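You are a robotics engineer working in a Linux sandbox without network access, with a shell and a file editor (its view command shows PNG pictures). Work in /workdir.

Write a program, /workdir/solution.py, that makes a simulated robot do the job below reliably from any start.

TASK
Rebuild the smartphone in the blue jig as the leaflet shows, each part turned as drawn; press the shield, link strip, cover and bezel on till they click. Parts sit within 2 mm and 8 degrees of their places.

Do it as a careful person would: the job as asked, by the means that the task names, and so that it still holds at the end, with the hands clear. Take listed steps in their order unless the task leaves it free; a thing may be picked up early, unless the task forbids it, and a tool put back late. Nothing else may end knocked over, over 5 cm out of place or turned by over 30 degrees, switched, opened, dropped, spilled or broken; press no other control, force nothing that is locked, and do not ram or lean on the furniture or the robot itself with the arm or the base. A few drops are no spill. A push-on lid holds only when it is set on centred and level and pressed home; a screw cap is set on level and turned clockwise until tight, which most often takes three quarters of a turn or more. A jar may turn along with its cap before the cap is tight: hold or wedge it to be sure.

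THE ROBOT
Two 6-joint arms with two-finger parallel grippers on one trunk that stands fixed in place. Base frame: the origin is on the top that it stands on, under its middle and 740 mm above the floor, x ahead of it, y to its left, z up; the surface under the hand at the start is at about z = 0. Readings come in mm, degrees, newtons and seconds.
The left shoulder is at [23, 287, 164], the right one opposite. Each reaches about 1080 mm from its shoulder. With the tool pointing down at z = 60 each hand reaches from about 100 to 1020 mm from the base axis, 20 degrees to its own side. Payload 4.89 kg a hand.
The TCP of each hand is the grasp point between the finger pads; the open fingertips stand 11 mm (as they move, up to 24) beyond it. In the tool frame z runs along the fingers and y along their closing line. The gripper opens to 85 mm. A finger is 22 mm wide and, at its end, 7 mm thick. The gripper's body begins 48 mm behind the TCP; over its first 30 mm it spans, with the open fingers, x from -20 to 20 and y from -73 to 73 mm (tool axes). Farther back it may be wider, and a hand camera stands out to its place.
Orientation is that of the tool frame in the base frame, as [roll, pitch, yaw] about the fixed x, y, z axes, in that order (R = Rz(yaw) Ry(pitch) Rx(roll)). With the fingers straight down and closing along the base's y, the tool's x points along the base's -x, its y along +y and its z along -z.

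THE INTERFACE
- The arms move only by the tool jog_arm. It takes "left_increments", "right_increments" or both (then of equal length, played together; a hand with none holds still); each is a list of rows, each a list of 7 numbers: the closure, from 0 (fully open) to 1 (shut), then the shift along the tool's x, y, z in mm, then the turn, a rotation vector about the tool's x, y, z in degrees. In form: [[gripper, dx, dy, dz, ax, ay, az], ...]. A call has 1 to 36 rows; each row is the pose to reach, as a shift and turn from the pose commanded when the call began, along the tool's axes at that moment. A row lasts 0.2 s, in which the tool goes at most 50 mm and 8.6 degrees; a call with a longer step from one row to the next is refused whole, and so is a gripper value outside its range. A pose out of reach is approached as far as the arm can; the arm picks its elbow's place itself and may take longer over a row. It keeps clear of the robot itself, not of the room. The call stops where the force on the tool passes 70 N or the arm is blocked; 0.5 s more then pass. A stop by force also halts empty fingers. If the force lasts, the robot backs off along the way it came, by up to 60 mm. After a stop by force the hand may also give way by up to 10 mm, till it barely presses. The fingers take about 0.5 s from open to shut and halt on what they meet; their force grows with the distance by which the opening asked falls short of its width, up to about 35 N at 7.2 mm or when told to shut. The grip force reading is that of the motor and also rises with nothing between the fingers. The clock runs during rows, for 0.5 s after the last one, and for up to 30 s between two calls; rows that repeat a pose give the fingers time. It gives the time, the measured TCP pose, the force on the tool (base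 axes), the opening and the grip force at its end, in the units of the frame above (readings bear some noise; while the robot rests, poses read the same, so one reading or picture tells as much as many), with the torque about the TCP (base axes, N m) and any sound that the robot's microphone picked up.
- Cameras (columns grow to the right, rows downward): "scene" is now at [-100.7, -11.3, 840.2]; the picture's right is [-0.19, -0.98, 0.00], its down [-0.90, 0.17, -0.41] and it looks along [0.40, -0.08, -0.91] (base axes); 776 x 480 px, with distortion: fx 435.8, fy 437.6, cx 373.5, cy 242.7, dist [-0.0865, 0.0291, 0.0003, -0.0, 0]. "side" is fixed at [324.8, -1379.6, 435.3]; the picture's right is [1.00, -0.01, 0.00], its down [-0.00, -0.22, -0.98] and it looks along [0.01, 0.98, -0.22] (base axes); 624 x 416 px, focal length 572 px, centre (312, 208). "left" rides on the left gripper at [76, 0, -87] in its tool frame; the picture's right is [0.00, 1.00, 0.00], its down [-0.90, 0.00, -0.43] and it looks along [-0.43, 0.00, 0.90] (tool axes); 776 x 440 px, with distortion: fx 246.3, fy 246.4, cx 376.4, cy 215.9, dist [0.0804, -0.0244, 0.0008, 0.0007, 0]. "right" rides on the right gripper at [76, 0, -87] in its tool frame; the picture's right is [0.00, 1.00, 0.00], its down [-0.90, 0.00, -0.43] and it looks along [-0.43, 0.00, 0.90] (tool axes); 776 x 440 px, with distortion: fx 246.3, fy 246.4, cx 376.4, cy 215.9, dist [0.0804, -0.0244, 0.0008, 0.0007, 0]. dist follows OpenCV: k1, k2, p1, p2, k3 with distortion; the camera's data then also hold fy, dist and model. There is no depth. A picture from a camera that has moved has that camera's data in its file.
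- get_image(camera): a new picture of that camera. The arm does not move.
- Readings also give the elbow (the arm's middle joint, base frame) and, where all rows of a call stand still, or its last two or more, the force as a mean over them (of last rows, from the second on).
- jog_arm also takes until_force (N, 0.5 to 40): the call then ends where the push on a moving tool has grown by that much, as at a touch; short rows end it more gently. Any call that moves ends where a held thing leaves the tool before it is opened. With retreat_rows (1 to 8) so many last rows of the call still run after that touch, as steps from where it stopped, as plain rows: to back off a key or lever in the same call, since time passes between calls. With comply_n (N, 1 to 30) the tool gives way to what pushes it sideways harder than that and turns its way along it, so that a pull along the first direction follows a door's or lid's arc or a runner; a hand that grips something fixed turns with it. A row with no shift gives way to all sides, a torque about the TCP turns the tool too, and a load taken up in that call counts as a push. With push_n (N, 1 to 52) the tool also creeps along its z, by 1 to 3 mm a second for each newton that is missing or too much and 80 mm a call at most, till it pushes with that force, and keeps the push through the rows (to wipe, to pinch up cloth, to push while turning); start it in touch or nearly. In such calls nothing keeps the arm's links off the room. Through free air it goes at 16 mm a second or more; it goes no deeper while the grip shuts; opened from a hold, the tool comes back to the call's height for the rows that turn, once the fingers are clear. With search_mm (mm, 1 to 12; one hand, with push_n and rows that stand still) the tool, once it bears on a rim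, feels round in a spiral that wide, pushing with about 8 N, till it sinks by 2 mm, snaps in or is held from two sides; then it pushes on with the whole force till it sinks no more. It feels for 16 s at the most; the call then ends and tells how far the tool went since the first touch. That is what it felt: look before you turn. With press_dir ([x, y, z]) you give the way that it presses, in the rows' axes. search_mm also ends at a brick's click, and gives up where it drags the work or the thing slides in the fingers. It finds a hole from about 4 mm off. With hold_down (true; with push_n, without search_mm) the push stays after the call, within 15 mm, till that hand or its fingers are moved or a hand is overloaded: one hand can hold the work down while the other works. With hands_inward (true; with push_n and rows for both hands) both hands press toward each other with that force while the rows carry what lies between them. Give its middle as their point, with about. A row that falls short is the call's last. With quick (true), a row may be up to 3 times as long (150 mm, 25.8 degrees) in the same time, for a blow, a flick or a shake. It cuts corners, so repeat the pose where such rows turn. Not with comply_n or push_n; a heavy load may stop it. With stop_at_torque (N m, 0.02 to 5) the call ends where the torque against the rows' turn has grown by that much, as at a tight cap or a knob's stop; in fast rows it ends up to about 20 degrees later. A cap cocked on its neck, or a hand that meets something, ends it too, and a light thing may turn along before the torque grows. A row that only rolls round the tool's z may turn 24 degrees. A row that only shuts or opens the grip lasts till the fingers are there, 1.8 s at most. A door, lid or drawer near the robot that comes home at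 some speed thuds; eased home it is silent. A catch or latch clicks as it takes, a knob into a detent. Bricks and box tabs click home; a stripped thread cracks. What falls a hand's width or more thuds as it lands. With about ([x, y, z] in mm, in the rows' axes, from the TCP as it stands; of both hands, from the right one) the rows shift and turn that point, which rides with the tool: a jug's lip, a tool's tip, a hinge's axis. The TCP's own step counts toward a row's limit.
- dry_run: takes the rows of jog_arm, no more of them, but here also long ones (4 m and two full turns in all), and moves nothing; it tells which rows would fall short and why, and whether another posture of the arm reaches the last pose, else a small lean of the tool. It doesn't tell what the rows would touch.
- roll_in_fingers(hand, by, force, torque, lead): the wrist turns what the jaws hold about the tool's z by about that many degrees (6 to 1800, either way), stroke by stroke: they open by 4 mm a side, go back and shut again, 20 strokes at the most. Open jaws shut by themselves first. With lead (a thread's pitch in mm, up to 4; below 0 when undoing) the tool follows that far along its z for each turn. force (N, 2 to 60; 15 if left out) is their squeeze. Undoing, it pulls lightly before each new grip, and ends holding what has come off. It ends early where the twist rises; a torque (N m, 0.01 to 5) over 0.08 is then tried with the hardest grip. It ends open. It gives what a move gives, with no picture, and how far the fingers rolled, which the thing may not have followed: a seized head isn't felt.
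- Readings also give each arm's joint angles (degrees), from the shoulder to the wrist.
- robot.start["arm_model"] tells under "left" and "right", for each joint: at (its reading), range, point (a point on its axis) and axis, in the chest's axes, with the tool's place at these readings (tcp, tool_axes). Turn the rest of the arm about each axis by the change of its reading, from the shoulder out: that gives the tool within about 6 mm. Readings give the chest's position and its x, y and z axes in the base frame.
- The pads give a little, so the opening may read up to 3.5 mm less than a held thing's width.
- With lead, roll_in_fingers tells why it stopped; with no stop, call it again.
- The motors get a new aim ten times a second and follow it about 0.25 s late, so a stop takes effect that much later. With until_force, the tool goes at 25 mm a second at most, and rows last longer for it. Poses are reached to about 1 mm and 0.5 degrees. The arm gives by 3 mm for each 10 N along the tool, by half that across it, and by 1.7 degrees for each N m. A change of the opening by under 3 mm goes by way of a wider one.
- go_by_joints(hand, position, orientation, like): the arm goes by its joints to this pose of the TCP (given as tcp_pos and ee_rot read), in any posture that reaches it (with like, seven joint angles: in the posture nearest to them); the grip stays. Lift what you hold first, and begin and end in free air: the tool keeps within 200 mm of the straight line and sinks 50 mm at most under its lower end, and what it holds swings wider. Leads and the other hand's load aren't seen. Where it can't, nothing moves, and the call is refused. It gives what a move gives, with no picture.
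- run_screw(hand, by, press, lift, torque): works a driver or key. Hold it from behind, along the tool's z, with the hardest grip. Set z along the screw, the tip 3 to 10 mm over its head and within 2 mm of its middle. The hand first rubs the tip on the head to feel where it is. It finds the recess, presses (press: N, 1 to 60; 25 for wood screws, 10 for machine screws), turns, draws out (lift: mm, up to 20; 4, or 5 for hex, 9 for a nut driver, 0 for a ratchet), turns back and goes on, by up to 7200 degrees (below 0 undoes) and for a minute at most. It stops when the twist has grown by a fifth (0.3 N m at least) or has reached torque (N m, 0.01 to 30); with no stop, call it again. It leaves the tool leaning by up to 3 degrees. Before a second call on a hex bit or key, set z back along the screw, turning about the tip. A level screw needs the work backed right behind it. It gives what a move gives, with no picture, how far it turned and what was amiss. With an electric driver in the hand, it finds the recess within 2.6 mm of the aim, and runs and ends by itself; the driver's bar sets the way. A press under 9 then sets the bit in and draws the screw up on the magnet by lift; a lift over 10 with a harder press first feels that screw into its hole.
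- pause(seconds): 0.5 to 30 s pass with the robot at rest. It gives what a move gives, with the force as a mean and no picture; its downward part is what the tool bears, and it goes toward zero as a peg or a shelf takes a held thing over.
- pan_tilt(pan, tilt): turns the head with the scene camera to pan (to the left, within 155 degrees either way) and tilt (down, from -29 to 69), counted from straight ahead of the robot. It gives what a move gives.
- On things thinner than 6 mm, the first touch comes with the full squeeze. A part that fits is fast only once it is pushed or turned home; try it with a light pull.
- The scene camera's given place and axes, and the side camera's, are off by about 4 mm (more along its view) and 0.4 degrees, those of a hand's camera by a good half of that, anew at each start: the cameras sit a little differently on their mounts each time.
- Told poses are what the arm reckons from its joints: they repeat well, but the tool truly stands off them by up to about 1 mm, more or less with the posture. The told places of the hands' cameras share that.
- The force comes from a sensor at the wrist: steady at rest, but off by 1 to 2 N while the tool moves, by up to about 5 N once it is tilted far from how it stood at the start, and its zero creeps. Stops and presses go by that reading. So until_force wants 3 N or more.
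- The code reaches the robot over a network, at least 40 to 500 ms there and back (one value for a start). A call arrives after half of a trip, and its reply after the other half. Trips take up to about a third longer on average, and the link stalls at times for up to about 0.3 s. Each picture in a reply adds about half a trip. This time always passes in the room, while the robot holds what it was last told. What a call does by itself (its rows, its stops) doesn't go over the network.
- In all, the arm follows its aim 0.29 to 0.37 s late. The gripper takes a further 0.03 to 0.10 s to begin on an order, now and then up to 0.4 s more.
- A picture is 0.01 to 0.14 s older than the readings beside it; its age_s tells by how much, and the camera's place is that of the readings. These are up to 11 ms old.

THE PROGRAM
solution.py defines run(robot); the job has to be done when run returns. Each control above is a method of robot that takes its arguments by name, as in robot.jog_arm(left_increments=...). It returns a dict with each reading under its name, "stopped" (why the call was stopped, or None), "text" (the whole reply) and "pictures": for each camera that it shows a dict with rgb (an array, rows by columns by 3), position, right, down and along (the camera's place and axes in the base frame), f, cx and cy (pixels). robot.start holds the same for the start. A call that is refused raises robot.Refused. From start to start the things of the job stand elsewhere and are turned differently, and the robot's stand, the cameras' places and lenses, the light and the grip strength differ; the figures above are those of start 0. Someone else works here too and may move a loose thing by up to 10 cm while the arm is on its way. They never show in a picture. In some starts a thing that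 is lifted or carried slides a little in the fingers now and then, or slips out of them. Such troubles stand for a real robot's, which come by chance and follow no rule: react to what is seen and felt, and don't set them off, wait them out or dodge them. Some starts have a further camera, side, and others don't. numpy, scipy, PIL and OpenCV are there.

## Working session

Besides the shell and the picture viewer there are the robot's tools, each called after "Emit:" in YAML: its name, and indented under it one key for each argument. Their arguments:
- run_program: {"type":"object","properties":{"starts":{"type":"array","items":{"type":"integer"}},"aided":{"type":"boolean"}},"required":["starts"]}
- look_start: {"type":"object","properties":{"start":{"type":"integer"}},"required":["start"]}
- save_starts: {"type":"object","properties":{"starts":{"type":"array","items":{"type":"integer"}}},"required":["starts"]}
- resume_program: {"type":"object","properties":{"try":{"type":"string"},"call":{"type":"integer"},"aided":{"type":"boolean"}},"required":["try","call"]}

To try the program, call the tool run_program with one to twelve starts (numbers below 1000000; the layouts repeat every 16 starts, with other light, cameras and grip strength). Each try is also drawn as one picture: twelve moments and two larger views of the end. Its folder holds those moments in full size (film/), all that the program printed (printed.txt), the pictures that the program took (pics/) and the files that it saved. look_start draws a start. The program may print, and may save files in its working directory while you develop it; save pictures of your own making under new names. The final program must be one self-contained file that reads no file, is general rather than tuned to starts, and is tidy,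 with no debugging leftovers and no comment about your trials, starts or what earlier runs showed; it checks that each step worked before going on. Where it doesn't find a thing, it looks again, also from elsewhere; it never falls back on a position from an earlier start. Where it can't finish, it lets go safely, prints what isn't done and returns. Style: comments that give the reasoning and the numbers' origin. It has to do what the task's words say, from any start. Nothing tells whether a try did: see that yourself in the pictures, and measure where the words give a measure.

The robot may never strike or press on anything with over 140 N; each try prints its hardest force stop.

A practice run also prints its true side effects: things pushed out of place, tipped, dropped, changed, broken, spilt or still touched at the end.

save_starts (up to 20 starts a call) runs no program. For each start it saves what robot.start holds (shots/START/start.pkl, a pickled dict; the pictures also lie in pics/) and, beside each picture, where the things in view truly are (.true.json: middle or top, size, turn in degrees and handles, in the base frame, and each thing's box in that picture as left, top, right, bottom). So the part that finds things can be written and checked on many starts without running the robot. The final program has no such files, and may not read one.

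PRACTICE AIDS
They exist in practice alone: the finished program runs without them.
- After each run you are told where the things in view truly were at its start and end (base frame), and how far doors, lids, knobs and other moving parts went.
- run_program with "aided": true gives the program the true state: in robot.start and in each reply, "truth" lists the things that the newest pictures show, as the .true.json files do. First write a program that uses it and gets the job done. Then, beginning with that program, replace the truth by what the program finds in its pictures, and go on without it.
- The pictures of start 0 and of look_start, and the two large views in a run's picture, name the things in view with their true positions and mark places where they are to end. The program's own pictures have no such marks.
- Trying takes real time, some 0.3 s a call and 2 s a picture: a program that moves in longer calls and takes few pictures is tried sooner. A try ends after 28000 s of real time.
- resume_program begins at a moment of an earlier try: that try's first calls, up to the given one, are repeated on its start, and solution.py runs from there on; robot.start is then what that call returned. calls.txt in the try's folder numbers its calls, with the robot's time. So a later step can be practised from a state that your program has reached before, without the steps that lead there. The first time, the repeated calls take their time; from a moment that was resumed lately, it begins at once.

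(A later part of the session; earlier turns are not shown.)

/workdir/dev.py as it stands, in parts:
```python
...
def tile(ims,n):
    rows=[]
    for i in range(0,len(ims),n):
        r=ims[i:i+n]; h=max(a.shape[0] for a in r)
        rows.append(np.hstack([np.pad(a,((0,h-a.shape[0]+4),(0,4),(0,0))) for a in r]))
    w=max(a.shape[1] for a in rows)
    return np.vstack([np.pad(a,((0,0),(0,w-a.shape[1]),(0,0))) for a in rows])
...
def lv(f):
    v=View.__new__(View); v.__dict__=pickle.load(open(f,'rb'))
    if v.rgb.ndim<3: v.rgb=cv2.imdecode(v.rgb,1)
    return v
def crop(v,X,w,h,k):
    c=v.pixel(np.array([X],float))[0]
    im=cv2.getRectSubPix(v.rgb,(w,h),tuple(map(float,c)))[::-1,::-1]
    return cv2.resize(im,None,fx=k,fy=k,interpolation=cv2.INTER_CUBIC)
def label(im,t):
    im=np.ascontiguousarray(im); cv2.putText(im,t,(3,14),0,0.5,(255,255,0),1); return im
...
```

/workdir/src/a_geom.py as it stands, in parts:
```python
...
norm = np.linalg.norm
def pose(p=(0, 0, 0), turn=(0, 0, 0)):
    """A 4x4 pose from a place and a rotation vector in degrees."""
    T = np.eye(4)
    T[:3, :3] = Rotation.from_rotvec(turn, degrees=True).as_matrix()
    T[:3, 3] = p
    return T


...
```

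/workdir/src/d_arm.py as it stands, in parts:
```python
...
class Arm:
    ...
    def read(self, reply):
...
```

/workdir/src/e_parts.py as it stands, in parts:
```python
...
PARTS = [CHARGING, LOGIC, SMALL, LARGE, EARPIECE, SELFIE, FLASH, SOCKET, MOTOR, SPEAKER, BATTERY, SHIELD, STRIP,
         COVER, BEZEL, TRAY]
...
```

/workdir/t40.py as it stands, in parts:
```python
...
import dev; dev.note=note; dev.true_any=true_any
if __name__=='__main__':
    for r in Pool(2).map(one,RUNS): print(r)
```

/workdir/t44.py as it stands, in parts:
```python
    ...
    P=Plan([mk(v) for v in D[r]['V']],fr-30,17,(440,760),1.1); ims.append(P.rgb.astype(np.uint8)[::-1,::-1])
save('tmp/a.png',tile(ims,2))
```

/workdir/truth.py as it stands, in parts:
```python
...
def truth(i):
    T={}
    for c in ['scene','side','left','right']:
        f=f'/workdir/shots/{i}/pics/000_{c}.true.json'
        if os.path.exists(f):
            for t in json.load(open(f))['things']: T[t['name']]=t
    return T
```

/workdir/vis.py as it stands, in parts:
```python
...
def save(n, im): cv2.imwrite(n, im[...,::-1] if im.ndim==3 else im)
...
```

Emit:
run_program:
  starts: [101,104]
  aided: true

```text
start 101: the program ran to its end; ended at 1918 s after 1290 calls; force stops 0; side effects: none; picture: runs/028_start101/film.png
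truly, at the start (base frame, mm): large camera middle [389.0, 172.0, 16.0], turned -84.0 degrees; small camera middle [313.0, 169.0, 16.0], turned -88.0 degrees; selfie camera middle [325.0, 114.0, 15.0], turned -83.0 degrees; flash module middle [327.0, 58.0, 15.0], turned -92.0 degrees; earpiece middle [393.0, 60.0, 15.0], turned -87.0 degrees; vibration motor middle [284.0, -214.0, 15.0], turned -73.0 degrees; loudspeaker middle [230.0, -308.0, 15.0], turned -68.0 degrees; headphone socket middle [233.0, -231.0, 15.0], turned -75.0 degrees; flat battery middle [341.0, -171.0, 15.0], turned -68.0 degrees; charging board middle [171.0, -259.0, 15.0], turned -71.0 degrees; logic board middle [391.0, 116.0, 15.0], turned -84.0 degrees; sim tray middle [212.0, 101.0, 14.0], turned -88.0 degrees; steel shield middle [265.0, 56.0, 14.0], turned -88.0 degrees; link strip middle [245.0, -174.0, 14.0], turned -71.0 degrees; back cover middle [338.0, -272.0, 15.0], turned -71.0 degrees; camera bezel middle [231.0, 167.0, 15.0], turned -88.0 degrees
truly, at the end (base frame, mm): large camera middle [333.0, -11.0, 26.0], turned -92.0 degrees; small camera middle [316.0, -11.0, 26.0], turned -90.0 degrees; selfie camera middle [328.0, 69.0, 7.0], turned 89.0 degrees; earpiece middle [335.0, -46.0, 25.0], turned -90.0 degrees; vibration motor middle [235.0, -9.0, 25.0], turned -95.0 degrees; loudspeaker middle [235.0, -31.0, 25.0], turned -90.0 degrees; headphone socket middle [228.0, -140.0, 2.0], turned 96.0 degrees; flat battery middle [266.0, -25.0, 25.0], turned -90.0 degrees; charging board middle [220.0, -37.0, 25.0], turned -90.0 degrees; logic board middle [309.0, -40.0, 25.0], turned -90.0 degrees; sim tray middle [299.0, -10.0, 24.0], turned -90.0 degrees; steel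 shield middle [299.0, -26.0, 28.0], turned -89.0 degrees; link strip middle [257.0, -88.0, 1.0], turned 96.0 degrees; back cover middle [334.0, -256.0, 15.0], turned -73.0 degrees; camera bezel middle [325.0, -18.0, 31.0], turned -90.0 degrees; smartphone frame middle [277.0, -30.0, 23.0], turned -90.0 degrees
charging board: dropped
logic board: dropped
logic board: it is not in the fingers
small camera: dropped
small camera: it is not in the fingers
small camera: it does not sit in its place
large camera: dropped
earpiece: dropped
selfie camera: dropped
selfie camera: it is nowhere to be seen
flash: dropped
flash: the fingers find no room round it
headphone socket: dropped
headphone socket: it is not in the fingers
headphone socket: it is not in the fingers
vibration motor: dropped
loudspeaker: dropped
battery: dropped
steel shield: dropped
steel shield: it is not in the fingers
steel shield: the fingers find no room round it
link strip: dropped
link strip: it is not in the fingers
link strip: it is not in the fingers
back cover: dropped
back cover: it is not in the fingers
back cover: it is not in the fingers
camera bezel: dropped
SIM tray: dropped

start 104: the program ran to its end; ended at 1952 s after 1440 calls; force stops 0; side effects: none; picture: runs/028_start104/film.png
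truly, at the start (base frame, mm): large camera middle [326.0, 237.0, 16.0], turned -62.0 degrees; small camera middle [256.0, 207.0, 16.0], turned -67.0 degrees; selfie camera middle [287.0, 160.0, 15.0], turned -62.0 degrees; flash module middle [309.0, 108.0, 15.0], turned -71.0 degrees; earpiece middle [370.0, 134.0, 15.0], turned -66.0 degrees; loudspeaker middle [124.0, -286.0, 15.0], turned -65.0 degrees; headphone socket middle [123.0, -209.0, 15.0], turned -71.0 degrees; flat battery middle [227.0, -142.0, 15.0], turned -64.0 degrees; charging board middle [62.0, -240.0, 15.0], turned -67.0 degrees; logic board middle [348.0, 186.0, 15.0], turned -63.0 degrees; sim tray middle [186.0, 106.0, 14.0], turned -67.0 degrees; steel shield middle [252.0, 84.0, 14.0], turned -67.0 degrees; link strip middle [131.0, -151.0, 14.0], turned -68.0 degrees; back cover middle [230.0, -243.0, 15.0], turned -68.0 degrees; camera bezel middle [180.0, 175.0, 15.0], turned -67.0 degrees; smartphone leaflet middle [567.0, -29.0, 133.0], turned -87.0 degrees
truly, at the end (base frame, mm): large camera middle [332.0, -11.0, 26.0], turned -90.0 degrees; small camera middle [316.0, -11.0, 26.0], turned -91.0 degrees; selfie camera middle [335.0, -26.0, 25.0], turned -90.0 degrees; flash module middle [309.0, 108.0, 15.0], turned -71.0 degrees; earpiece middle [364.0, 125.0, 10.0], turned -50.0 degrees; loudspeaker middle [234.0, -39.0, 28.0], turned -88.0 degrees; headphone socket middle [220.0, -9.0, 25.0], turned -90.0 degrees; flat battery middle [248.0, -89.0, 7.0], turned -75.0 degrees; charging board middle [62.0, -240.0, 15.0], turned -67.0 degrees; logic board middle [309.0, -40.0, 25.0], turned -90.0 degrees; sim tray middle [299.0, -10.0, 24.0], turned -90.0 degrees; steel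 shield middle [271.0, 40.0, 1.0], turned 97.0 degrees; link strip middle [184.0, -88.0, 9.0], turned 15.0 degrees; back cover middle [229.0, -242.0, 15.0], turned -68.0 degrees; camera bezel middle [180.0, 175.0, 15.0], turned -68.0 degrees; smartphone frame middle [277.0, -30.0, 23.0], turned -90.0 degrees
charging board: it is nowhere to be seen
logic board: dropped
small camera: dropped
large camera: dropped
earpiece: dropped
earpiece: the fingers find no room round it
earpiece: nothing was felt where it should lie
selfie camera: dropped
flash: dropped
flash: it does not sit in its place
flash: the fingers find no room round it
headphone socket: dropped
vibration motor: dropped
vibration motor: it is not in the fingers
vibration motor: it is not in the fingers
loudspeaker: dropped
loudspeaker: it does not sit in its place
loudspeaker: it does not sit in its place
battery: dropped
battery: the fingers find no room round it
battery: it is not in the fingers
steel shield: dropped
steel shield: it is not in the fingers
steel shield: it is not in the fingers
link strip: dropped
link strip: the fingers find no room round it
link strip: it is not in the fingers
back cover: dropped
back cover: it is not in the fingers
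back cover: it is not in the fingers
camera bezel: dropped
camera bezel: it is not in the fingers
camera bezel: it is nowhere to be seen
SIM tray: dropped
```

```bash
cd /workdir && cat > lg.sh <<'E'
#!/bin/bash
# lg.sh run from to : the log between two parts
awk -v a="===== $2" -v b="===== $3" 'index($0,a){p=1} index($0,b)&&b!="===== "{p=0} p' runs/$1/log.txt | grep -v -E " guess |HEARD|release at|frame moved|parts rest" | sed -E 's/ +/ /g; s/\[ /[/g; s/([0-9]\.[0-9])[0-9]/\1/g; s/\.0([],])/\1/g' | cut -c1-${4:-150}
E
chmod +x lg.sh; ./lg.sh 028_start101 "charging" "vibration"
```

```text
178 ===== charging board cpu 23.3
191 spot 0.7 [169.7 -258.2 17.2 -66.1]
195 spot 0.6 [169.6 -258.3 17.2 -66.1]
195 charging board at [170.0 -258.2 14.2 -70.4 ] rough 13.5 0.1 ([171, -259, 15], -71, 'tilt', 0)
202 grip 12.4 12.4 [0.4 -0.2 0.3] off [0.1 -0.2 -0.2]
205 DROPPED row 6 of 13 [201.4 -119.7 54.6] frame [89.7 -75.5 31.7]
205 TROUBLE dropped
215 changes 1.2 100.5 [([195, -154], 3130114), ([179, -249], 940184)]
226 truly ([194, -153, 5], -81, 'tilt', 8)
226 spot 0.7 [194.0 -153.4 4.9 -80.8]
226 charging board found at [194.1 -153.3 3.6 -1.5 -9.9 -79. ] tilt 9.2
226 way (0, 0) [-0. 0. -0.4] True 12.4
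243 grip 12.4 12.4 [0.4 -1.5 0.8] off [-0.0 0.0 -0.5]
246 in hand [0.0 -0.2] [-0.0 -0.2] 12.4 ([220, -37, 34], -90, 'tilt', 3) [219.4 -36.5 32.9 -90. ]
262 lies [0.1 -0.0 0.6 0.6 0.3 0.2] rise [0.6 0.8 0.4 0.5] ([220, -37, 25], -90, 'tilt', 0)
262 ===== logic board cpu 33.6
271 spot 0.7 [392.2 116.3 17.2 -80. ]
275 spot 0.5 [391.8 117.6 17.2 -80. ]
275 logic board at [391.1 116.0 13.6 -83.3] rough 9.9 0.1 ([391, 116, 15], -84, 'tilt', 0)
281 grip 36.0 35.8 [0.4 -0.7 0.2] off [-0.2 0.3 0.1]
284 DROPPED row 5 of 12 [344.2 23.2 53.2] frame [-53.0 67.4 30.3]
284 TROUBLE dropped
294 changes 1.0 140.0 [([356, 56], 10722876), ([368, 110], 237947), ([386, 94], 3838)]
309 truly ([361, 58, 7], -89, 'tilt', 0)
309 spot 0.6 [360.9 57.5 7.9 -90. ]
309 logic board found at [361.1 58.1 6.1 0.4 -2.1 -88.9] tilt 1.9
309 way (90, 0) [-0. -0. 0.] False 34.3
325 TROUBLE it is not in the fingers
333 changes 1.0 21.4 [([230, -18], 87919), ([476, -77], 87458), ([368, 29], 53795)]
343 truly ([361, 58, 7], -90, 'tilt', 0)
343 spot 0.4 [176.6 6.3 1.9 -90. ]
343 NOT THERE it is not to be seen there
361 truly ([361, 58, 7], -90, 'tilt', 0)
361 spot 0.4 [500.1 -99.6 37.9 10. ]
361 NOT THERE it is not to be seen there
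383 truly ([361, 58, 7], -90, 'tilt', 0)
383 spot 0.5 [360.7 58.1 7.9 -90. ]
383 logic board found at [361.3 58.4 5.8 -0.3 0.5 -89.4] tilt 0.5
383 way (90, 0) [-0. -0. 0.] False 34.3
400 grip 34.0 34.3 [0.2 -0.5 0.3] off [-0.2 0.5 -0.7]
403 in hand [-0.1 0.4] [-0. -0] 34.0 ([308, -40, 33], -90, 'tilt', 0) [308.4 -40.0 32.1 -90.1 ]
417 lies [-0. -0.1 0.2 -0.1 0.4 -0.1] rise [0.4 0.3 0.2 0.1 ] ([309, -40, 25], -90, 'tilt', 0)
417 ===== small camera cpu 53.0
426 spot 0.7 [314.3 169.7 19.1 80. ]
432 spot 0.6 [312.4 169.9 19.1 80. ]
432 small camera at [313.6 169.4 12.3 -93.9 ] rough 10.1 0.3 ([313, 169, 16], -88, 'tilt', 0)
438 grip 13.3 13 [0.8 -0.4 0.2] off [0.2 -0.1 0.2]
441 DROPPED row 7 of 12 [315.9 15.2 56.1 ] frame [-45.0 39.0 33.2 ]
441 TROUBLE dropped
450 changes 0.9 136.2 [([309, 54], 3009102)]
465 truly ([310, 53, 8], -90, 'tilt', 180)
465 spot 0.5 [295.6 22.4 13.9 10. ]
465 small camera found at [295.6 25.8 10.1 26.1 7.2 -4.5] tilt 27.0
465 way (90, -2) [-10.5 -0. -2.4 ] False 13.0
477 TROUBLE it is not in the fingers
485 changes 1.3 154.6 [([290, 139], 3904914), ([309, 53], 3055282)]
500 truly ([291, 142, 8], -81, 'tilt', 180)
500 spot 0.6 [292.1 143.2 10.9 10. ]
500 small camera found at [291.6 142.5 4.5 -1.6 -2.1 10.2] tilt 2.7
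500 way (0, 0) [-0. -0. 0.3] True 13
514 grip 13.3 13 [-0.4 0.6 3.6] off [0.1 0.3 0]
518 in hand [1.2 1.8] [-0.4 -2.9] 13.3 ([315, -10, 37], -90, 'tilt', 175) [316.0 -10.4 32.1 -89.7 ]
531 lies [-0.3 -1.1 -0.1 5.5 5.3 -1.8] rise [-0.2 1.0 -1.4 -0.1] ([315, -9, 26], -90, 'tilt', 180)
542 NUDGED [-0. -0.5 0. ] [1.0 0.5 0. ] from [-18.8 37.2 6.4] to [-17.6 37.8 5.9] [-0.6 0.8 5.8]
550 lies [-0.2 -1.7 1.4 -1.0 -0.2 -0.9] rise [1.5 1.3 1.6 1.3] ([315, -11, 26], -91, 'tilt', 177)
563 NUDGED [-0. -0.5 0. ] [0.2 1.8 -0. ] from [-19.3 37.1 5.9] to [-18.9 39.8 5.5] [-1.3 -0.2 5.8]
570 lies [0.3 0.4 0.7 4.3 -2.3 0.4] rise [0.0 0.9 0.5 1.5] ([317, -11, 26], -91, 'tilt', 180)
583 NUDGED [-0. -0.5 0. ] [-0.6 -0.9 -0. ] from [-18.8 38.4 5.8] to [-20.2 36.9 5.4] [2.7 -3.6 5.1]
590 lies [-0.2 -0.0 1.0 3.0 -1.0 0.2] rise [0.5 1.2 0.7 1.4] ([316, -10, 26], -91, 'tilt', 180)
602 NUDGED [-0. 0.5 0. ] [0.1 -0.2 -0. ] from [-19.4 39.2 5.7] to [-18.9 38.8 5.5] [3.3 -1.6 5.5]
610 lies [-0.1 -0.7 1.4 0.9 -0.6 -0.3 ] rise [1.2 1.4 1.3 1.6 ] ([315, -10, 26], -90, 'tilt', 180)
622 NUDGED [-0. -0.5 0. ] [0.1 0.6 -0. ] from [-19.3 37.7 5.6] to [-18.9 39.3 5.2] [-1. -0.8 5.8]
630 lies [0.1 0.0 1.1 3.1 -1.1 -0.5] rise [0.6 1.3 0.8 1.5] ([317, -11, 26], -90, 'tilt', 180)
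642 NUDGED [-0. 0.5 0. ] [-0.2 -0.3 -0. ] from [-19.2 39.6 5.6] to [-19.8 38.3 5.3] [3.2 -1.2 7.6]
644 TROUBLE it does not sit in its place
649 FAILED small camera it could not be fitted
649 ===== large camera cpu 64.0
657 spot 0.8 [388.8 171.6 19.1 10. ]
661 spot 0.7 [388.7 171.5 19.1 10. ]
661 large camera at [389.2 171.4 13.2 -84. ] rough 13.2 0.1 ([389, 171, 16], -84, 'tilt', 0)
667 grip 15.1 15 [0.3 -0.9 0.4] off [-0.1 -0.1 0]
669 DROPPED row 2 of 12 [381.0 145.4 47.5 ] frame [-175.7 104.2 24.6 ]
669 TROUBLE dropped
678 changes 1.1 30.3 [([262, -30], 445543), ([261, -137], 100394), ([471, 27], 53075)]
689 truly ([388, 169, 16], -85, 'tilt', 0)
689 spot 0.3 [254.5 3.4 37.9 0. ]
689 NOT THERE it is not to be seen there
702 truly ([388, 169, 16], -85, 'tilt', 0)
702 spot 0.3 [246.0 -103.7 37.9 80. ]
702 NOT THERE it is not to be seen there
718 truly ([388, 169, 16], -85, 'tilt', 0)
718 spot 0.4 [483.2 60.1 22.9 0. ]
718 NOT THERE it is not to be seen there
731 spot 0.8 [388.3 169.1 19.1 10. ]
736 spot 0.7 [387.5 169.0 19.1 10. ]
736 large camera at [388.2 169.4 13.2 -84.4] rough 11.9 0.0 ([388, 169, 16], -85, 'tilt', 0)
742 grip 15.1 15 [0.6 -0.8 1. ] off [-0.2 0. 0.1]
745 in hand [-0.0 -0.7] [0.0 0.5] 15.1 ([333, -11, 34], -89, 'tilt', 2) [332.7 -10.9 31.3 -89.8 ]
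758 lies [0.1 -0.0 0.1 -0.0 0.4 -1.3] rise [0.2 0.2 0.1 0.1] ([332, -11, 26], -92, 'tilt', 0)
758 ===== earpiece cpu 68.6
766 spot 0.9 [392.5 59.0 17.8 90. ]
769 spot 0.8 [392.2 59.5 17.8 90. ]
769 earpiece at [392.6 59.2 12.9 -87.3] rough 12.4 0.2 ([393, 59, 15], -87, 'tilt', 0)
775 grip 10.0 10 [0.2 -1.1 0.8] off [0.1 0.4 0.5]
778 DROPPED row 6 of 10 [334.5 -45.5 58.7 ] frame [15.2 57.8 35.8 ]
778 TROUBLE dropped
789 changes 1.3 74.8 [([372, -9], 793058), ([406, 62], 29511), ([472, -63], 16998)]
804 truly ([378, -10, 2], -51, 'tilt', 0)
804 spot 0.9 [377.6 -10.3 4.9 126. ]
804 earpiece found at [377.6 -10.3 0.7 0.6 0.6 129.1] tilt 0.7
804 way (0, 0) [-0. 0. 0.] True 10
815 TOUCHED -4.1 [0.3 -1.1 1.4]
817 way (0, 1) [4. 0. 0.] False 10
824 grip 10.0 10 [0.4 -0.5 0.9] off [0.3 -0.4 -0.7 ]
828 in hand [-0.0 0.2 ] [-0.0 -0] 10.0 ([334, -46, 34], -90, 'tilt', 0) [334.1 -45.5 32.7 -89.9 ]
843 lies [0.0 -0.0 0.2 2.0 0.2 0.2] rise [0.1 0.4 0.0 0.3] ([335, -45, 25], -90, 'tilt', 0)
843 ===== selfie camera cpu 72.9
852 spot 0.9 [324.9 113.5 17.5 12.8]
854 spot 0.6 [325.1 113.7 17.5 12.8]
854 selfie camera at [325.1 113.3 13.2 -82.8] rough 13.0 0.2 ([325, 113, 15], -83, 'tilt', 0)
860 grip 11.2 11 [0.6 -0.4 0.7] off [-0.1 0.2 0]
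863 DROPPED row 4 of 10 [330.6 26.8 57.9] frame [-57.1 53.8 35]
863 TROUBLE dropped
873 changes 0.8 92.6 [([327, 65], 813619), ([335, -45], 7697)]
888 truly ([328, 69, 7], 89, 'tilt', 180)
888 spot 0.4 [327.6 56.9 28.9 0. ]
888 NOT THERE it is not to be seen there
900 spot 0.2 [324.6 112.8 17.5 12.8]
900 NOT THERE it is not to be seen there
910 truly ([328, 69, 7], 89, 'tilt', 180)
910 spot 0.3 [328.3 83.6 31.9 0. ]
910 NOT THERE it is not to be seen there
910 TROUBLE it is nowhere to be seen
915 FAILED selfie camera it could not be fitted
915 ===== flash cpu 75.2
927 spot 0.9 [326.2 56.1 17.6 0. ]
929 spot 0.8 [326.4 56.3 17.6 0. ]
929 flash at [326.6 56.3 13.1 -93. ] rough 12.9 0.2 ([327, 56, 15], -93, 'tilt', 0)
935 grip 10.9 11 [0.7 -0.9 0.7] off [-0.1 -0.1 -0.1]
938 DROPPED row 4 of 8 [321.0 -28.8 57.7] frame [-1.4 44.3 34.8]
938 TROUBLE dropped
948 changes 1.3 155.2 [([320, 13], 2169634)]
963 truly ([321, 12, 7], -102, 'tilt', 0)
963 spot 0.9 [321.4 12.9 10.9 77.1]
963 flash found at [321.3 12.5 5.8 -0.1 -1.5 78.1] tilt 1.4
963 TROUBLE the fingers find no room round it
974 changes 1.2 23.9 [([271, -30], 416955), ([343, -151], 24052), ([397, 29], 18522)]
988 truly ([321, 12, 7], -102, 'tilt', 0)
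988 spot 0.5 [295. -11.7 37.9 0. ]
988 NOT THERE what lies there looks more like the earpiece
1008 truly ([321, 12, 7], -102, 'tilt', 0)
1008 spot 0.9 [321.0 12.2 7.9 77.1]
1008 flash found at [321.3 12.5 5.8 1.3 -3.2 78.8] tilt 3.2
1008 way (0, -2) [-9. 0. 0] False 11
1018 grip 11.2 11 [0.4 -1. 1.3] off [-0.4 0.1 -0.3]
1021 in hand [-0.0 -0.4 ] [0.0 0] 11.2 ([322, -26, 36], -91, 'tilt', 0) [321.4 -26.0 34.9 -90.1 ]
1036 lies [-0.0 -0.0 0.3 0.9 0.9 0.4] rise [0.3 0.5 0.1 0.3] ([321, -26, 25], -90, 'tilt', 0)
1036 ===== headphone socket cpu 79.5
1044 spot 0.9 [232.4 -231.0 17.9 -72. ]
1046 spot 0.8 [232.8 -231.3 17.9 -72. ]
1046 headphone socket at [232.4 -231.2 14.0 -74.5 ] rough 14.0 0.4 ([233, -231, 15], -75, 'tilt', 0)
1053 grip 11.2 11 [0.3 -1.3 1.5] off [-0.2 -0.1 0.4]
1056 DROPPED row 5 of 13 [226.2 -120.0 54.6] frame [89.7 -50.4 31.7]
1056 TROUBLE dropped
1065 changes 0.9 108.9 [([230, -140], 1299255), ([241, -225], 128136)]
1076 truly ([229, -140, 2], 96, 'tilt', 180)
1076 spot 0.7 [228.4 -141.9 10.9 180. ]
1076 headphone socket found at [228.7 -144.4 3.5 8.2 -53.0 -166.1] tilt 35.7
1076 way (0, 1) [0. 6. 0.2] False 11
1090 TROUBLE it is not in the fingers
1099 changes 1.1 18.2 [([350, -164], 30925), ([382, -244], 29349), ([327, -37], 24311)]
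1113 truly ([228, -140, 2], 96, 'tilt', 180)
1113 spot 0.5 [359.0 -149.8 25.9 108. ]
1113 headphone socket found at [356.1 -150.5 18.4 19.9 26.6 111.7] tilt 28.1
1113 way (0, 0) [-0. -0. 0.6] False 11
1130 TROUBLE it is not in the fingers
1135 FAILED headphone socket it could not be fitted
```

```bash
cd /workdir && cat > drops.py <<'E'
import sys,re,glob
for r in sys.argv[1:]:
  for f in sorted(glob.glob(f'runs/{r}*/log.txt')):
    part=None; st=0; print(f)
    for l in open(f):
        if '=====' in l: part=l.split('=====')[1].split('cpu')[0].strip()
        if 'DROPPED' in l or 'left the tool' in l and 'STOPPED' in l: st=1; d=re.sub(r'\s+',' ',l.split('frame')[-1].strip() if 'DROPPED' in l else 'natural '+l[-30:].strip())
        if st and 'truly' in l: print('  ',part,d,l.split('truly')[1].strip()); st=0
E
python3 drops.py 028; ./lg.sh 028_start101 "vibration" "" | grep -v -E "spot|changes| at \[.*rough" | head -90
```

```text
runs/028_start101/log.txt
   charging board [ 89.79 -75.57 31.76] ([194.0, -153.0, 5.0], -81.0, 'tilt', 8)
   logic board [-53.07 67.45 30.31] ([361.0, 58.0, 7.0], -89.0, 'tilt', 0)
   small camera [-45.06 39.09 33.2 ] ([310.0, 53.0, 8.0], -90.0, 'tilt', 180)
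   large camera [-175.73 104.2 24.6 ] ([388.0, 169.0, 16.0], -85.0, 'tilt', 0)
   earpiece [15.24 57.8 35.8 ] ([378.0, -10.0, 2.0], -51.0, 'tilt', 0)
   selfie camera [-57.13 53.89 35.01] ([328.0, 69.0, 7.0], 89.0, 'tilt', 180)
   flash [-1.47 44.35 34.81] ([321.0, 12.0, 7.0], -102.0, 'tilt', 0)
   headphone socket [ 89.79 -50.45 31.78] ([229.0, -140.0, 2.0], 96.0, 'tilt', 180)
   vibration motor [157.93 1.16 24.8 ] ([284.0, -214.0, 15.0], -74.0, 'tilt', 0)
   loudspeaker [139.28 -44.8 24.6 ] ([232.0, -221.0, 13.0], -74.0, 'tilt', 22)
   battery [43.19 13.72 33.3 ] ([307.0, -106.0, 5.0], -79.0, 'tilt', 6)
   steel shield [ 4.55 24.66 32.81] ([299.0, -26.0, 28.0], -90.0, 'tilt', 2)
   link strip [ 46.02 -21.48 33.46] ([258.0, -93.0, 1.0], 102.0, 'tilt', 180)
   back cover [187.9 47.58 25.31] ([334.0, -256.0, 15.0], -73.0, 'tilt', 5)
   camera bezel [-65.39 20.83 34.1 ] ([278.0, 75.0, 11.0], -90.0, 'tilt', 20)
   SIM tray [-58.9 22.1 26.08] ([299.0, 15.0, 6.0], -87.0, 'tilt', 0)
runs/028_start104/log.txt
   logic board [-162.1 63.61 22.81] ([346.0, 171.0, 14.0], -65.0, 'tilt', 23)
   small camera [-183.1 -7.29 25.3 ] ([260.0, 194.0, 8.0], -63.0, 'tilt', 0)
   large camera [-101.95 53.14 24.6 ] ([329.0, 106.0, 8.0], -77.0, 'tilt', 0)
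   earpiece [-113.17 82.82 24.8 ] ([364.0, 125.0, 10.0], -50.0, 'tilt', 90)
   selfie camera [-54.52 44.2 35.26] ([312.0, 62.0, 2.0], -77.0, 'tilt', 0)
   flash [-108.57 35.41 24.71] ([309.0, 108.0, 15.0], -71.0, 'tilt', 0)
   headphone socket [ 23.12 -78.22 31.9 ] ([181.0, -82.0, 2.0], -85.0, 'tilt', 0)
   vibration motor [-21.4 -42.86 33.08] ([234.0, -18.0, 26.0], -92.0, 'tilt', 14)
   loudspeaker [ 140.16 -102.48 24.9 ] ([157.0, -211.0, 7.0], -72.0, 'tilt', 0)
   battery [ 17.97 -19.24 38.74] ([245.0, -89.0, 7.0], -75.0, 'tilt', 0)
   steel shield [-19.14 15.03 48.88] ([271.0, 40.0, 1.0], 97.0, 'tilt', 180)
   link strip [ 54.71 -61.23 40.5 ] ([185.0, -88.0, 9.0], 10.0, 'tilt', 90)
   back cover [185.99 -41.99 39. ] ([229.0, -242.0, 15.0], -68.0, 'tilt', 0)
   camera bezel [-183.65 -80.94 24.4 ] ([180.0, 175.0, 15.0], -68.0, 'tilt', 0)
   SIM tray [-103.68 -37.21 49.09] ([217.0, 81.0, 6.0], -73.0, 'tilt', 2)
1135 ===== vibration motor cpu 88.8
1154 grip 10.9 11 [0.2 -1.1 1.8] off [0.4 0.0 0.2]
1156 DROPPED row 2 of 13 [277.7 -188.1 47.7 ] frame [157.9 1.1 24.8 ]
1156 TROUBLE dropped
1180 truly ([284, -214, 15], -74, 'tilt', 0)
1180 NOT THERE it is not to be seen there
1196 truly ([284, -214, 15], -74, 'tilt', 0)
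1196 NOT THERE it is not to be seen there
1216 grip 10.9 11 [0.2 -1.4 1.4] off [-0.3 -0.2 -0.2]
1219 in hand [0.0 -0.7] [-0.1 -0] 10.9 ([234, -9, 34], -94, 'tilt', 2) [234.4 -8.7 31.5 -89.9 ]
1230 lies [-0.1 0.0 0.2 1.5 2.8 -1.1] rise [0.3 0.6 -0.1 0.1] ([234, -9, 25], -95, 'tilt', 0)
1230 ===== loudspeaker cpu 90.4
1247 grip 11.6 11.7 [0.3 -1.2 2. ] off [-0.2 -0.1 -0.2]
1250 DROPPED row 6 of 15 [231.8 -169.5 47.5 ] frame [139.2 -44.8 24.6 ]
1250 TROUBLE dropped
1271 truly ([232, -221, 13], -74, 'tilt', 22)
1271 loudspeaker found at [231.7 -221.5 11.0 -21.3 12.4 105.3] tilt 21.2
1271 way (0, 0) [-0. 0. 0.] True 11.7
1283 grip 11.6 11.7 [0.3 -2.5 1.6] off [-0.0 0.2 -0.7]
1287 in hand [0.1 0.1] [-0.0 0] 11.6 ([234, -31, 35], -90, 'tilt', 2) [234.4 -31.1 33.1 -90. ]
1301 lies [-0.4 -0.1 0.2 0.1 0.3 -0.1] rise [0.3 0.4 0.1 0.2 ] ([234, -31, 25], -90, 'tilt', 0)
1301 ===== battery cpu 94.0
1321 grip 42.8 43 [0. -0.7 1.9] off [-0.2 -0.4 0.3]
1324 DROPPED row 5 of 11 [290.4 -73.4 56.2 ] frame [43.1 13.7 33.3 ]
1324 TROUBLE dropped
1347 truly ([307, -106, 5], -79, 'tilt', 6)
1347 battery found at [306.7 -105.9 2.5 -5.8 -6.9 -79.1] tilt 8.3
1347 way (90, 0) [-0. -0. 0.] False 46.4
1362 grip 46.4 46.4 [-0.1 -1.4 1.6] off [-0.3 0.0 -0.5]
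1365 in hand [-0.1 -0.8] [-0.0 0.1] 46.4 ([265, -25, 36], -90, 'tilt', 2) [265.0 -24.8 33.6 -90. ]
1380 lies [-0.0 -0.0 -0. 0.1 0.5 0.2] rise [0.1 0.2 -0.2 -0.1] ([265, -25, 25], -90, 'tilt', 0)
1380 ===== steel shield cpu 99.5
1388 NOT THERE what lies there looks more like the loudspeaker
1396 truly ([265, 55, 14], -88, 'tilt', 0)
1396 steel shield found at [264.7 55.4 13.3 0.0 1.9 92.3] tilt 1.7
1396 way (0, 0) [-0. -0. -0.7] True 22
1407 grip 21.9 22 [-0.3 -0.6 1.4] off [-0.0 0.1 -0.7]
1410 DROPPED row 6 of 9 [301.3 -34.8 55.7] frame [4.5 24.6 32.8]
1410 TROUBLE dropped
1433 truly ([299, -26, 28], -90, 'tilt', 2)
1433 steel shield found at [298.7 -25.5 27.6 1.5 -1.5 90.3] tilt 1.9
1433 way (0, 1) [0. 4. -0.3] False 22
1447 TOUCHED -1.0 [0.4 -0.6 2.6]
1449 TROUBLE it is not in the fingers
1466 truly ([299, -26, 28], -89, 'tilt', 2)
1466 steel shield found at [236.7 -57.5 20. 8.8 -13.3 91.3] tilt 14.3
1466 TROUBLE the fingers find no room round it
1474 FAILED steel shield it could not be fitted
1474 ===== link strip cpu 111.6
1490 grip 7.7 8 [0. -0.8 1.9] off [-0.0 0.6 -0.1]
1493 DROPPED row 5 of 10 [255.2 -76.2 56.3] frame [46.0 -21.4 33.4]
1493 TROUBLE dropped
1514 truly ([258, -93, 1], 102, 'tilt', 180)
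1514 link strip found at [257.9 -92.6 -0.8 2.5 -2.1 102] tilt 2.9
1514 way (0, -3) [-0. -16. 0.7] False 8
1530 TROUBLE it is not in the fingers
1547 truly None
1547 link strip found at [257.5 -92.4 -0.6 0.5 -0.6 102.2 ] tilt 0.7
1547 way (0, -3) [-0. -16. 0.5] False 8
1561 TOUCHED -2.9 [0.2 -0.7 0.9]
1563 way (0, -4) [-0. -22. 0.5] False 8
1569 TOUCHED -0.2 [0.1 -0.2 1.6]
1570 STOPPED stopped in row 2 (left hand): the held thing left the tool; the commanded pose is now the measured one [236.2 -97. 25.1] 6.0
1570 TROUBLE it is not in the fingers
1575 FAILED link strip it could not be fitted
1575 ===== back cover cpu 130.0
1595 grip 60.0 60 [-0.1 -0.5 1.5] off [0.0 -0.2 -0.1]
1597 DROPPED row 3 of 14 [324.1 -218.1 48.2] frame [187.9 47.5 25.3]
1597 TROUBLE dropped
1621 truly ([334, -256, 15], -73, 'tilt', 5)
1621 back cover found at [334.0 -256.4 14.7 -2.4 -2.0 -72.4] tilt 2.9
1621 way (0, 0) [-0. -0. 0.] True 60
1639 TROUBLE it is not in the fingers
1656 truly ([334, -256, 15], -73, 'tilt', 6)
1656 back cover found at [270.9 -141.5 35.5 -7.2 15.6 99.5] tilt 15.1
1656 way (0, 0) [-0. -0. 0.] True 60
1675 TROUBLE it is not in the fingers
1680 FAILED back cover it could not be fitted
1680 ===== camera bezel cpu 144.4
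1699 grip 29.6 30 [0.2 -0.4 1.4] off [0.0 -0.4 -0.2]
1702 DROPPED row 6 of 12 [297.5 35.1 57. ] frame [-65.3 20.8 34.1 ]
1702 TROUBLE dropped
1726 truly ([278, 75, 11], -90, 'tilt', 20)
1726 camera bezel found at [277.6 74.2 9.8 -15.2 -14.5 -89] tilt 19.0
1726 way (90, 0) [-0. -0. 0.] False 32.4
1741 grip 32.0 32.4 [0.1 -1.8 1.3] off [-0.6 0.1 -0.3]
1744 in hand [0.0 -0.3] [-0.0 0] 32.0 ([324, -18, 38], -90, 'tilt', 3) [324.0 -17.5 35.6 -89.9 ]
1758 lies [-0.0 0.2 -0.1 0.0 6.4 -0.3] rise [1.4 1.4 -1.9 -1.8] ([324, -18, 31], -90, 'tilt', 6)
1768 touch -0.4 []
1770 press 6 -0.6 []
```

```bash
cd /workdir && cat > t46.py <<'E'
from dev import *
import re,sys
TRUE = {"flash": "flash module", "battery": "flat battery", "SIM tray": "sim tray"}
def build(runs):
    S=[]
    for r in runs:
        log=open(r+'/log.txt').read()
        fr=[eval(m) for m in re.findall(r'frame (\[[-\d., e]+\])\n',log)][:2]
        F=pose(fr[1][:3],fr[1][3:])
        fs=sorted(glob.glob(r+'/*_examine.pkl')); allf=sorted(glob.glob(r+'/*.pkl'))
        for i in range(0,len(fs),3):
            V=[lv(f) for f in fs[i:i+3]]; name=fs[i].split('/')[-1][4:-12].replace('_',' ')
            p=[q for q in PARTS if q.name==name][0]; t=None
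            for v in V: t=v.truth.get(TRUE.get(name,name),t)
            g=V[2].tool@pose((70-p.radius/2,0,0))
            S.append(dict(part=name,files=fs[i:i+3],truth=t,G=g[:2,3],F=F))
    return S
if __name__=='__main__':
    S=build(sorted(sum([glob.glob(f'runs/{a}*') for a in sys.argv[1:]],[]))); pickle.dump(S,open('tmp/ex.pkl','wb')); ims=[]; seen=set()
    for k,s in enumerate(S):
        t=s['truth']
        if t and norm(np.subtract(t['centre'][:2],s['G']))<30 and (s['part'],tuple(t['centre'])) not in seen:
            seen.add((s['part'],tuple(t['centre'])))
            if t['tilt']>45:
                ims+=[label(crop(lv(f),t['centre'],56,56,3),f"{k} {s['part'][:8]} {t['tilt']}") for f in s['files']]
    print(len(S),len(seen)); save('tmp/a.png',tile(ims,9))
E
python3 t46.py 028
```

```text
Traceback (most recent call last):
  File "/workdir/t46.py", line 19, in <module>
    S=build(sorted(sum([glob.glob(f'runs/{a}*') for a in sys.argv[1:]],[]))); pickle.dump(S,open('tmp/ex.pkl','wb')); ims=[]; seen=set()
  File "/workdir/t46.py", line 8, in build
    fr=[eval(m) for m in re.findall(r'frame (\[[-\d., e]+\])\n',log)][:2]
        ~~~~^^^
  File "<string>", line 1
    [ 89.79 -75.57  31.76]
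      ^^^^^^^^^^^^^^^^^^^
SyntaxError: invalid syntax. Perhaps you forgot a comma?
```

View /workdir/tmp/a.png

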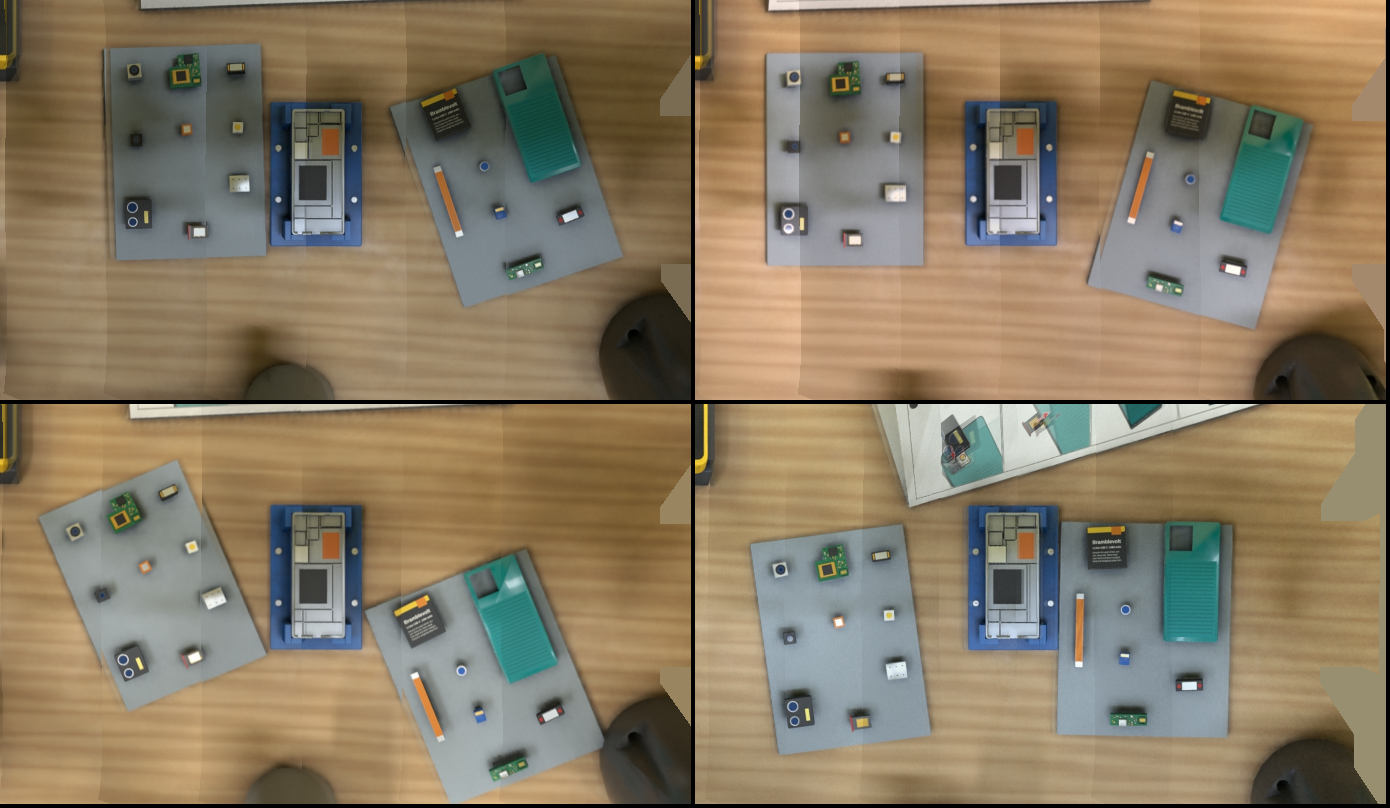

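```bash
cd /workdir && wc -l src/*.py && cat mk.sh && cat src/a_geom.py src/b_view.py
```

```text
   60 src/a_geom.py
   61 src/b_view.py
  118 src/c_fit.py
  187 src/d_arm.py
  122 src/e_parts.py
   94 src/f_find.py
   76 src/f_grip.py
  362 src/g_work.py
  180 src/h_job.py
   20 src/z_dev.py
   16 src/z_dry.py
   48 src/z_lib.py
 1344 total
#!/bin/bash
cd /workdir; cat src/[a-y]_*.py src/z_lib.py ${1:-src/z_dev.py} > solution.py; python3 -c "import ast;ast.parse(open('solution.py').read())"; wc -l solution.py; date
from copy import copy

import cv2
import numpy as np
from scipy.optimize import least_squares
from scipy.spatial.transform import Rotation
from scipy.special import ndtr

inv = np.linalg.inv
norm = np.linalg.norm


def pose(p=(0, 0, 0), turn=(0, 0, 0)):
    """A 4x4 pose from a place and a rotation vector in degrees."""
    T = np.eye(4)
    T[:3, :3] = Rotation.from_rotvec(turn, degrees=True).as_matrix()
    T[:3, 3] = p
    return T


def flat(x=0, y=0, z=0, yaw=0):
    return pose((x, y, z), (0, 0, yaw))


def turn_of(T):
    return Rotation.from_matrix(T[:3, :3]).as_rotvec(degrees=True)


def yaw_of(T):
    return np.degrees(np.arctan2(T[1, 0], T[0, 0]))


def wrap(angle, period=360):
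    return (angle + period / 2) % period - period / 2


def apply(T, points):
    return np.asarray(points, float) @ T[:3, :3].T + T[:3, 3]


def shifted(T, d):
    """T moved by d along the base axes."""
    return pose(d) @ T


def raised(T, dz):
    return shifted(T, (0, 0, dz))


def at_height(T, z):
    return raised(T, z - T[2, 3])


def down(x, y, z, heading):
    """The tool pointing down, its camera looking along `heading` (degrees from base x)."""
    return flat(x, y, z, heading) @ pose(turn=(0, 180, 0))


def heading_of(T):
    return wrap(yaw_of(T) + 180)


def told_pose(picture):
    T = pose(picture["position"])
    T[:3, :3] = Rotation.from_matrix(np.column_stack([picture[k] for k in ("right", "down", "along")])).as_matrix()
    return T


class View:
    """One picture of a hand's camera, with the poses of that camera (T) and of the tool."""
    _ideal = {}

    def __init__(self, picture, tool, mount):
        self.rgb, self.f = picture["rgb"], picture["f"]
        self.K = np.array([[self.f, 0, picture["cx"]], [0, picture.get("fy", self.f), picture["cy"]], [0, 0, 1]])
        self.dist = np.array(picture.get("dist", np.zeros(5)), float)
        self.tool, self.T = tool, tool @ mount
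        self.hidden = []

    @property
    def ideal(self):
        """For each pixel, where a lens without distortion would show it (px from the axis)."""
        key = self.K.tobytes() + self.dist.tobytes()
        if key not in View._ideal:
            h, w = self.rgb.shape[:2]
            uv = np.stack(np.meshgrid(np.arange(w), np.arange(h)), -1).reshape(-1, 1, 2).astype(float)
            rays = cv2.undistortPointsIter(uv, self.K, self.dist, None, None, (cv2.TERM_CRITERIA_COUNT, 20, 0))
            View._ideal[key] = (self.f * rays.reshape(h, w, 2)).astype(np.float32)
        return View._ideal[key]

    def without(self, bodies):
        view = copy(self)
        view.hidden = self.hidden + bodies
        return view

    def unhidden(self, xy):
        """Which of the ideal pixels xy no finger covers (`hidden`: convex bodies, base frame)."""
        free = np.ones(len(xy), bool)
        for body in self.hidden:
            c = apply(inv(self.T), body)
            free &= inside(self.f * c[:, :2] / c[:, 2:], xy) < -1.5
        return free

    def pixel(self, points):
        c = apply(inv(self.T), points)
        x, y = (c[..., i] / np.maximum(c[..., 2], 1e-3) for i in (0, 1))
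        k1, k2, p1, p2, k3 = self.dist
        r2 = x * x + y * y
        gain = 1 + r2 * (k1 + r2 * (k2 + r2 * k3))
        u = x * gain + 2 * p1 * x * y + p2 * (r2 + 2 * x * x)
        v = y * gain + p1 * (r2 + 2 * y * y) + 2 * p2 * x * y
        uv = np.stack([self.K[0, 0] * u + self.K[0, 2], self.K[1, 1] * v + self.K[1, 2]], -1)
        uv[r2 > 3.2] = -1e4  # beyond the picture's corners the lens formula folds back
        return uv

    def colours(self, points):
        """The picture's colours at a grid of points, and which of these it shows."""
        uv, c = self.pixel(points).astype(np.float32), apply(inv(self.T), points).reshape(-1, 3)
        shown = ((uv >= 0) & (uv <= np.subtract(self.rgb.shape[1::-1], 1))).all(2)
        shown &= self.unhidden(self.f * c[:, :2] / np.maximum(c[:, 2:], 1e-3)).reshape(shown.shape)
        return cv2.remap(self.rgb, uv[..., 0], uv[..., 1], cv2.INTER_LINEAR), shown
```

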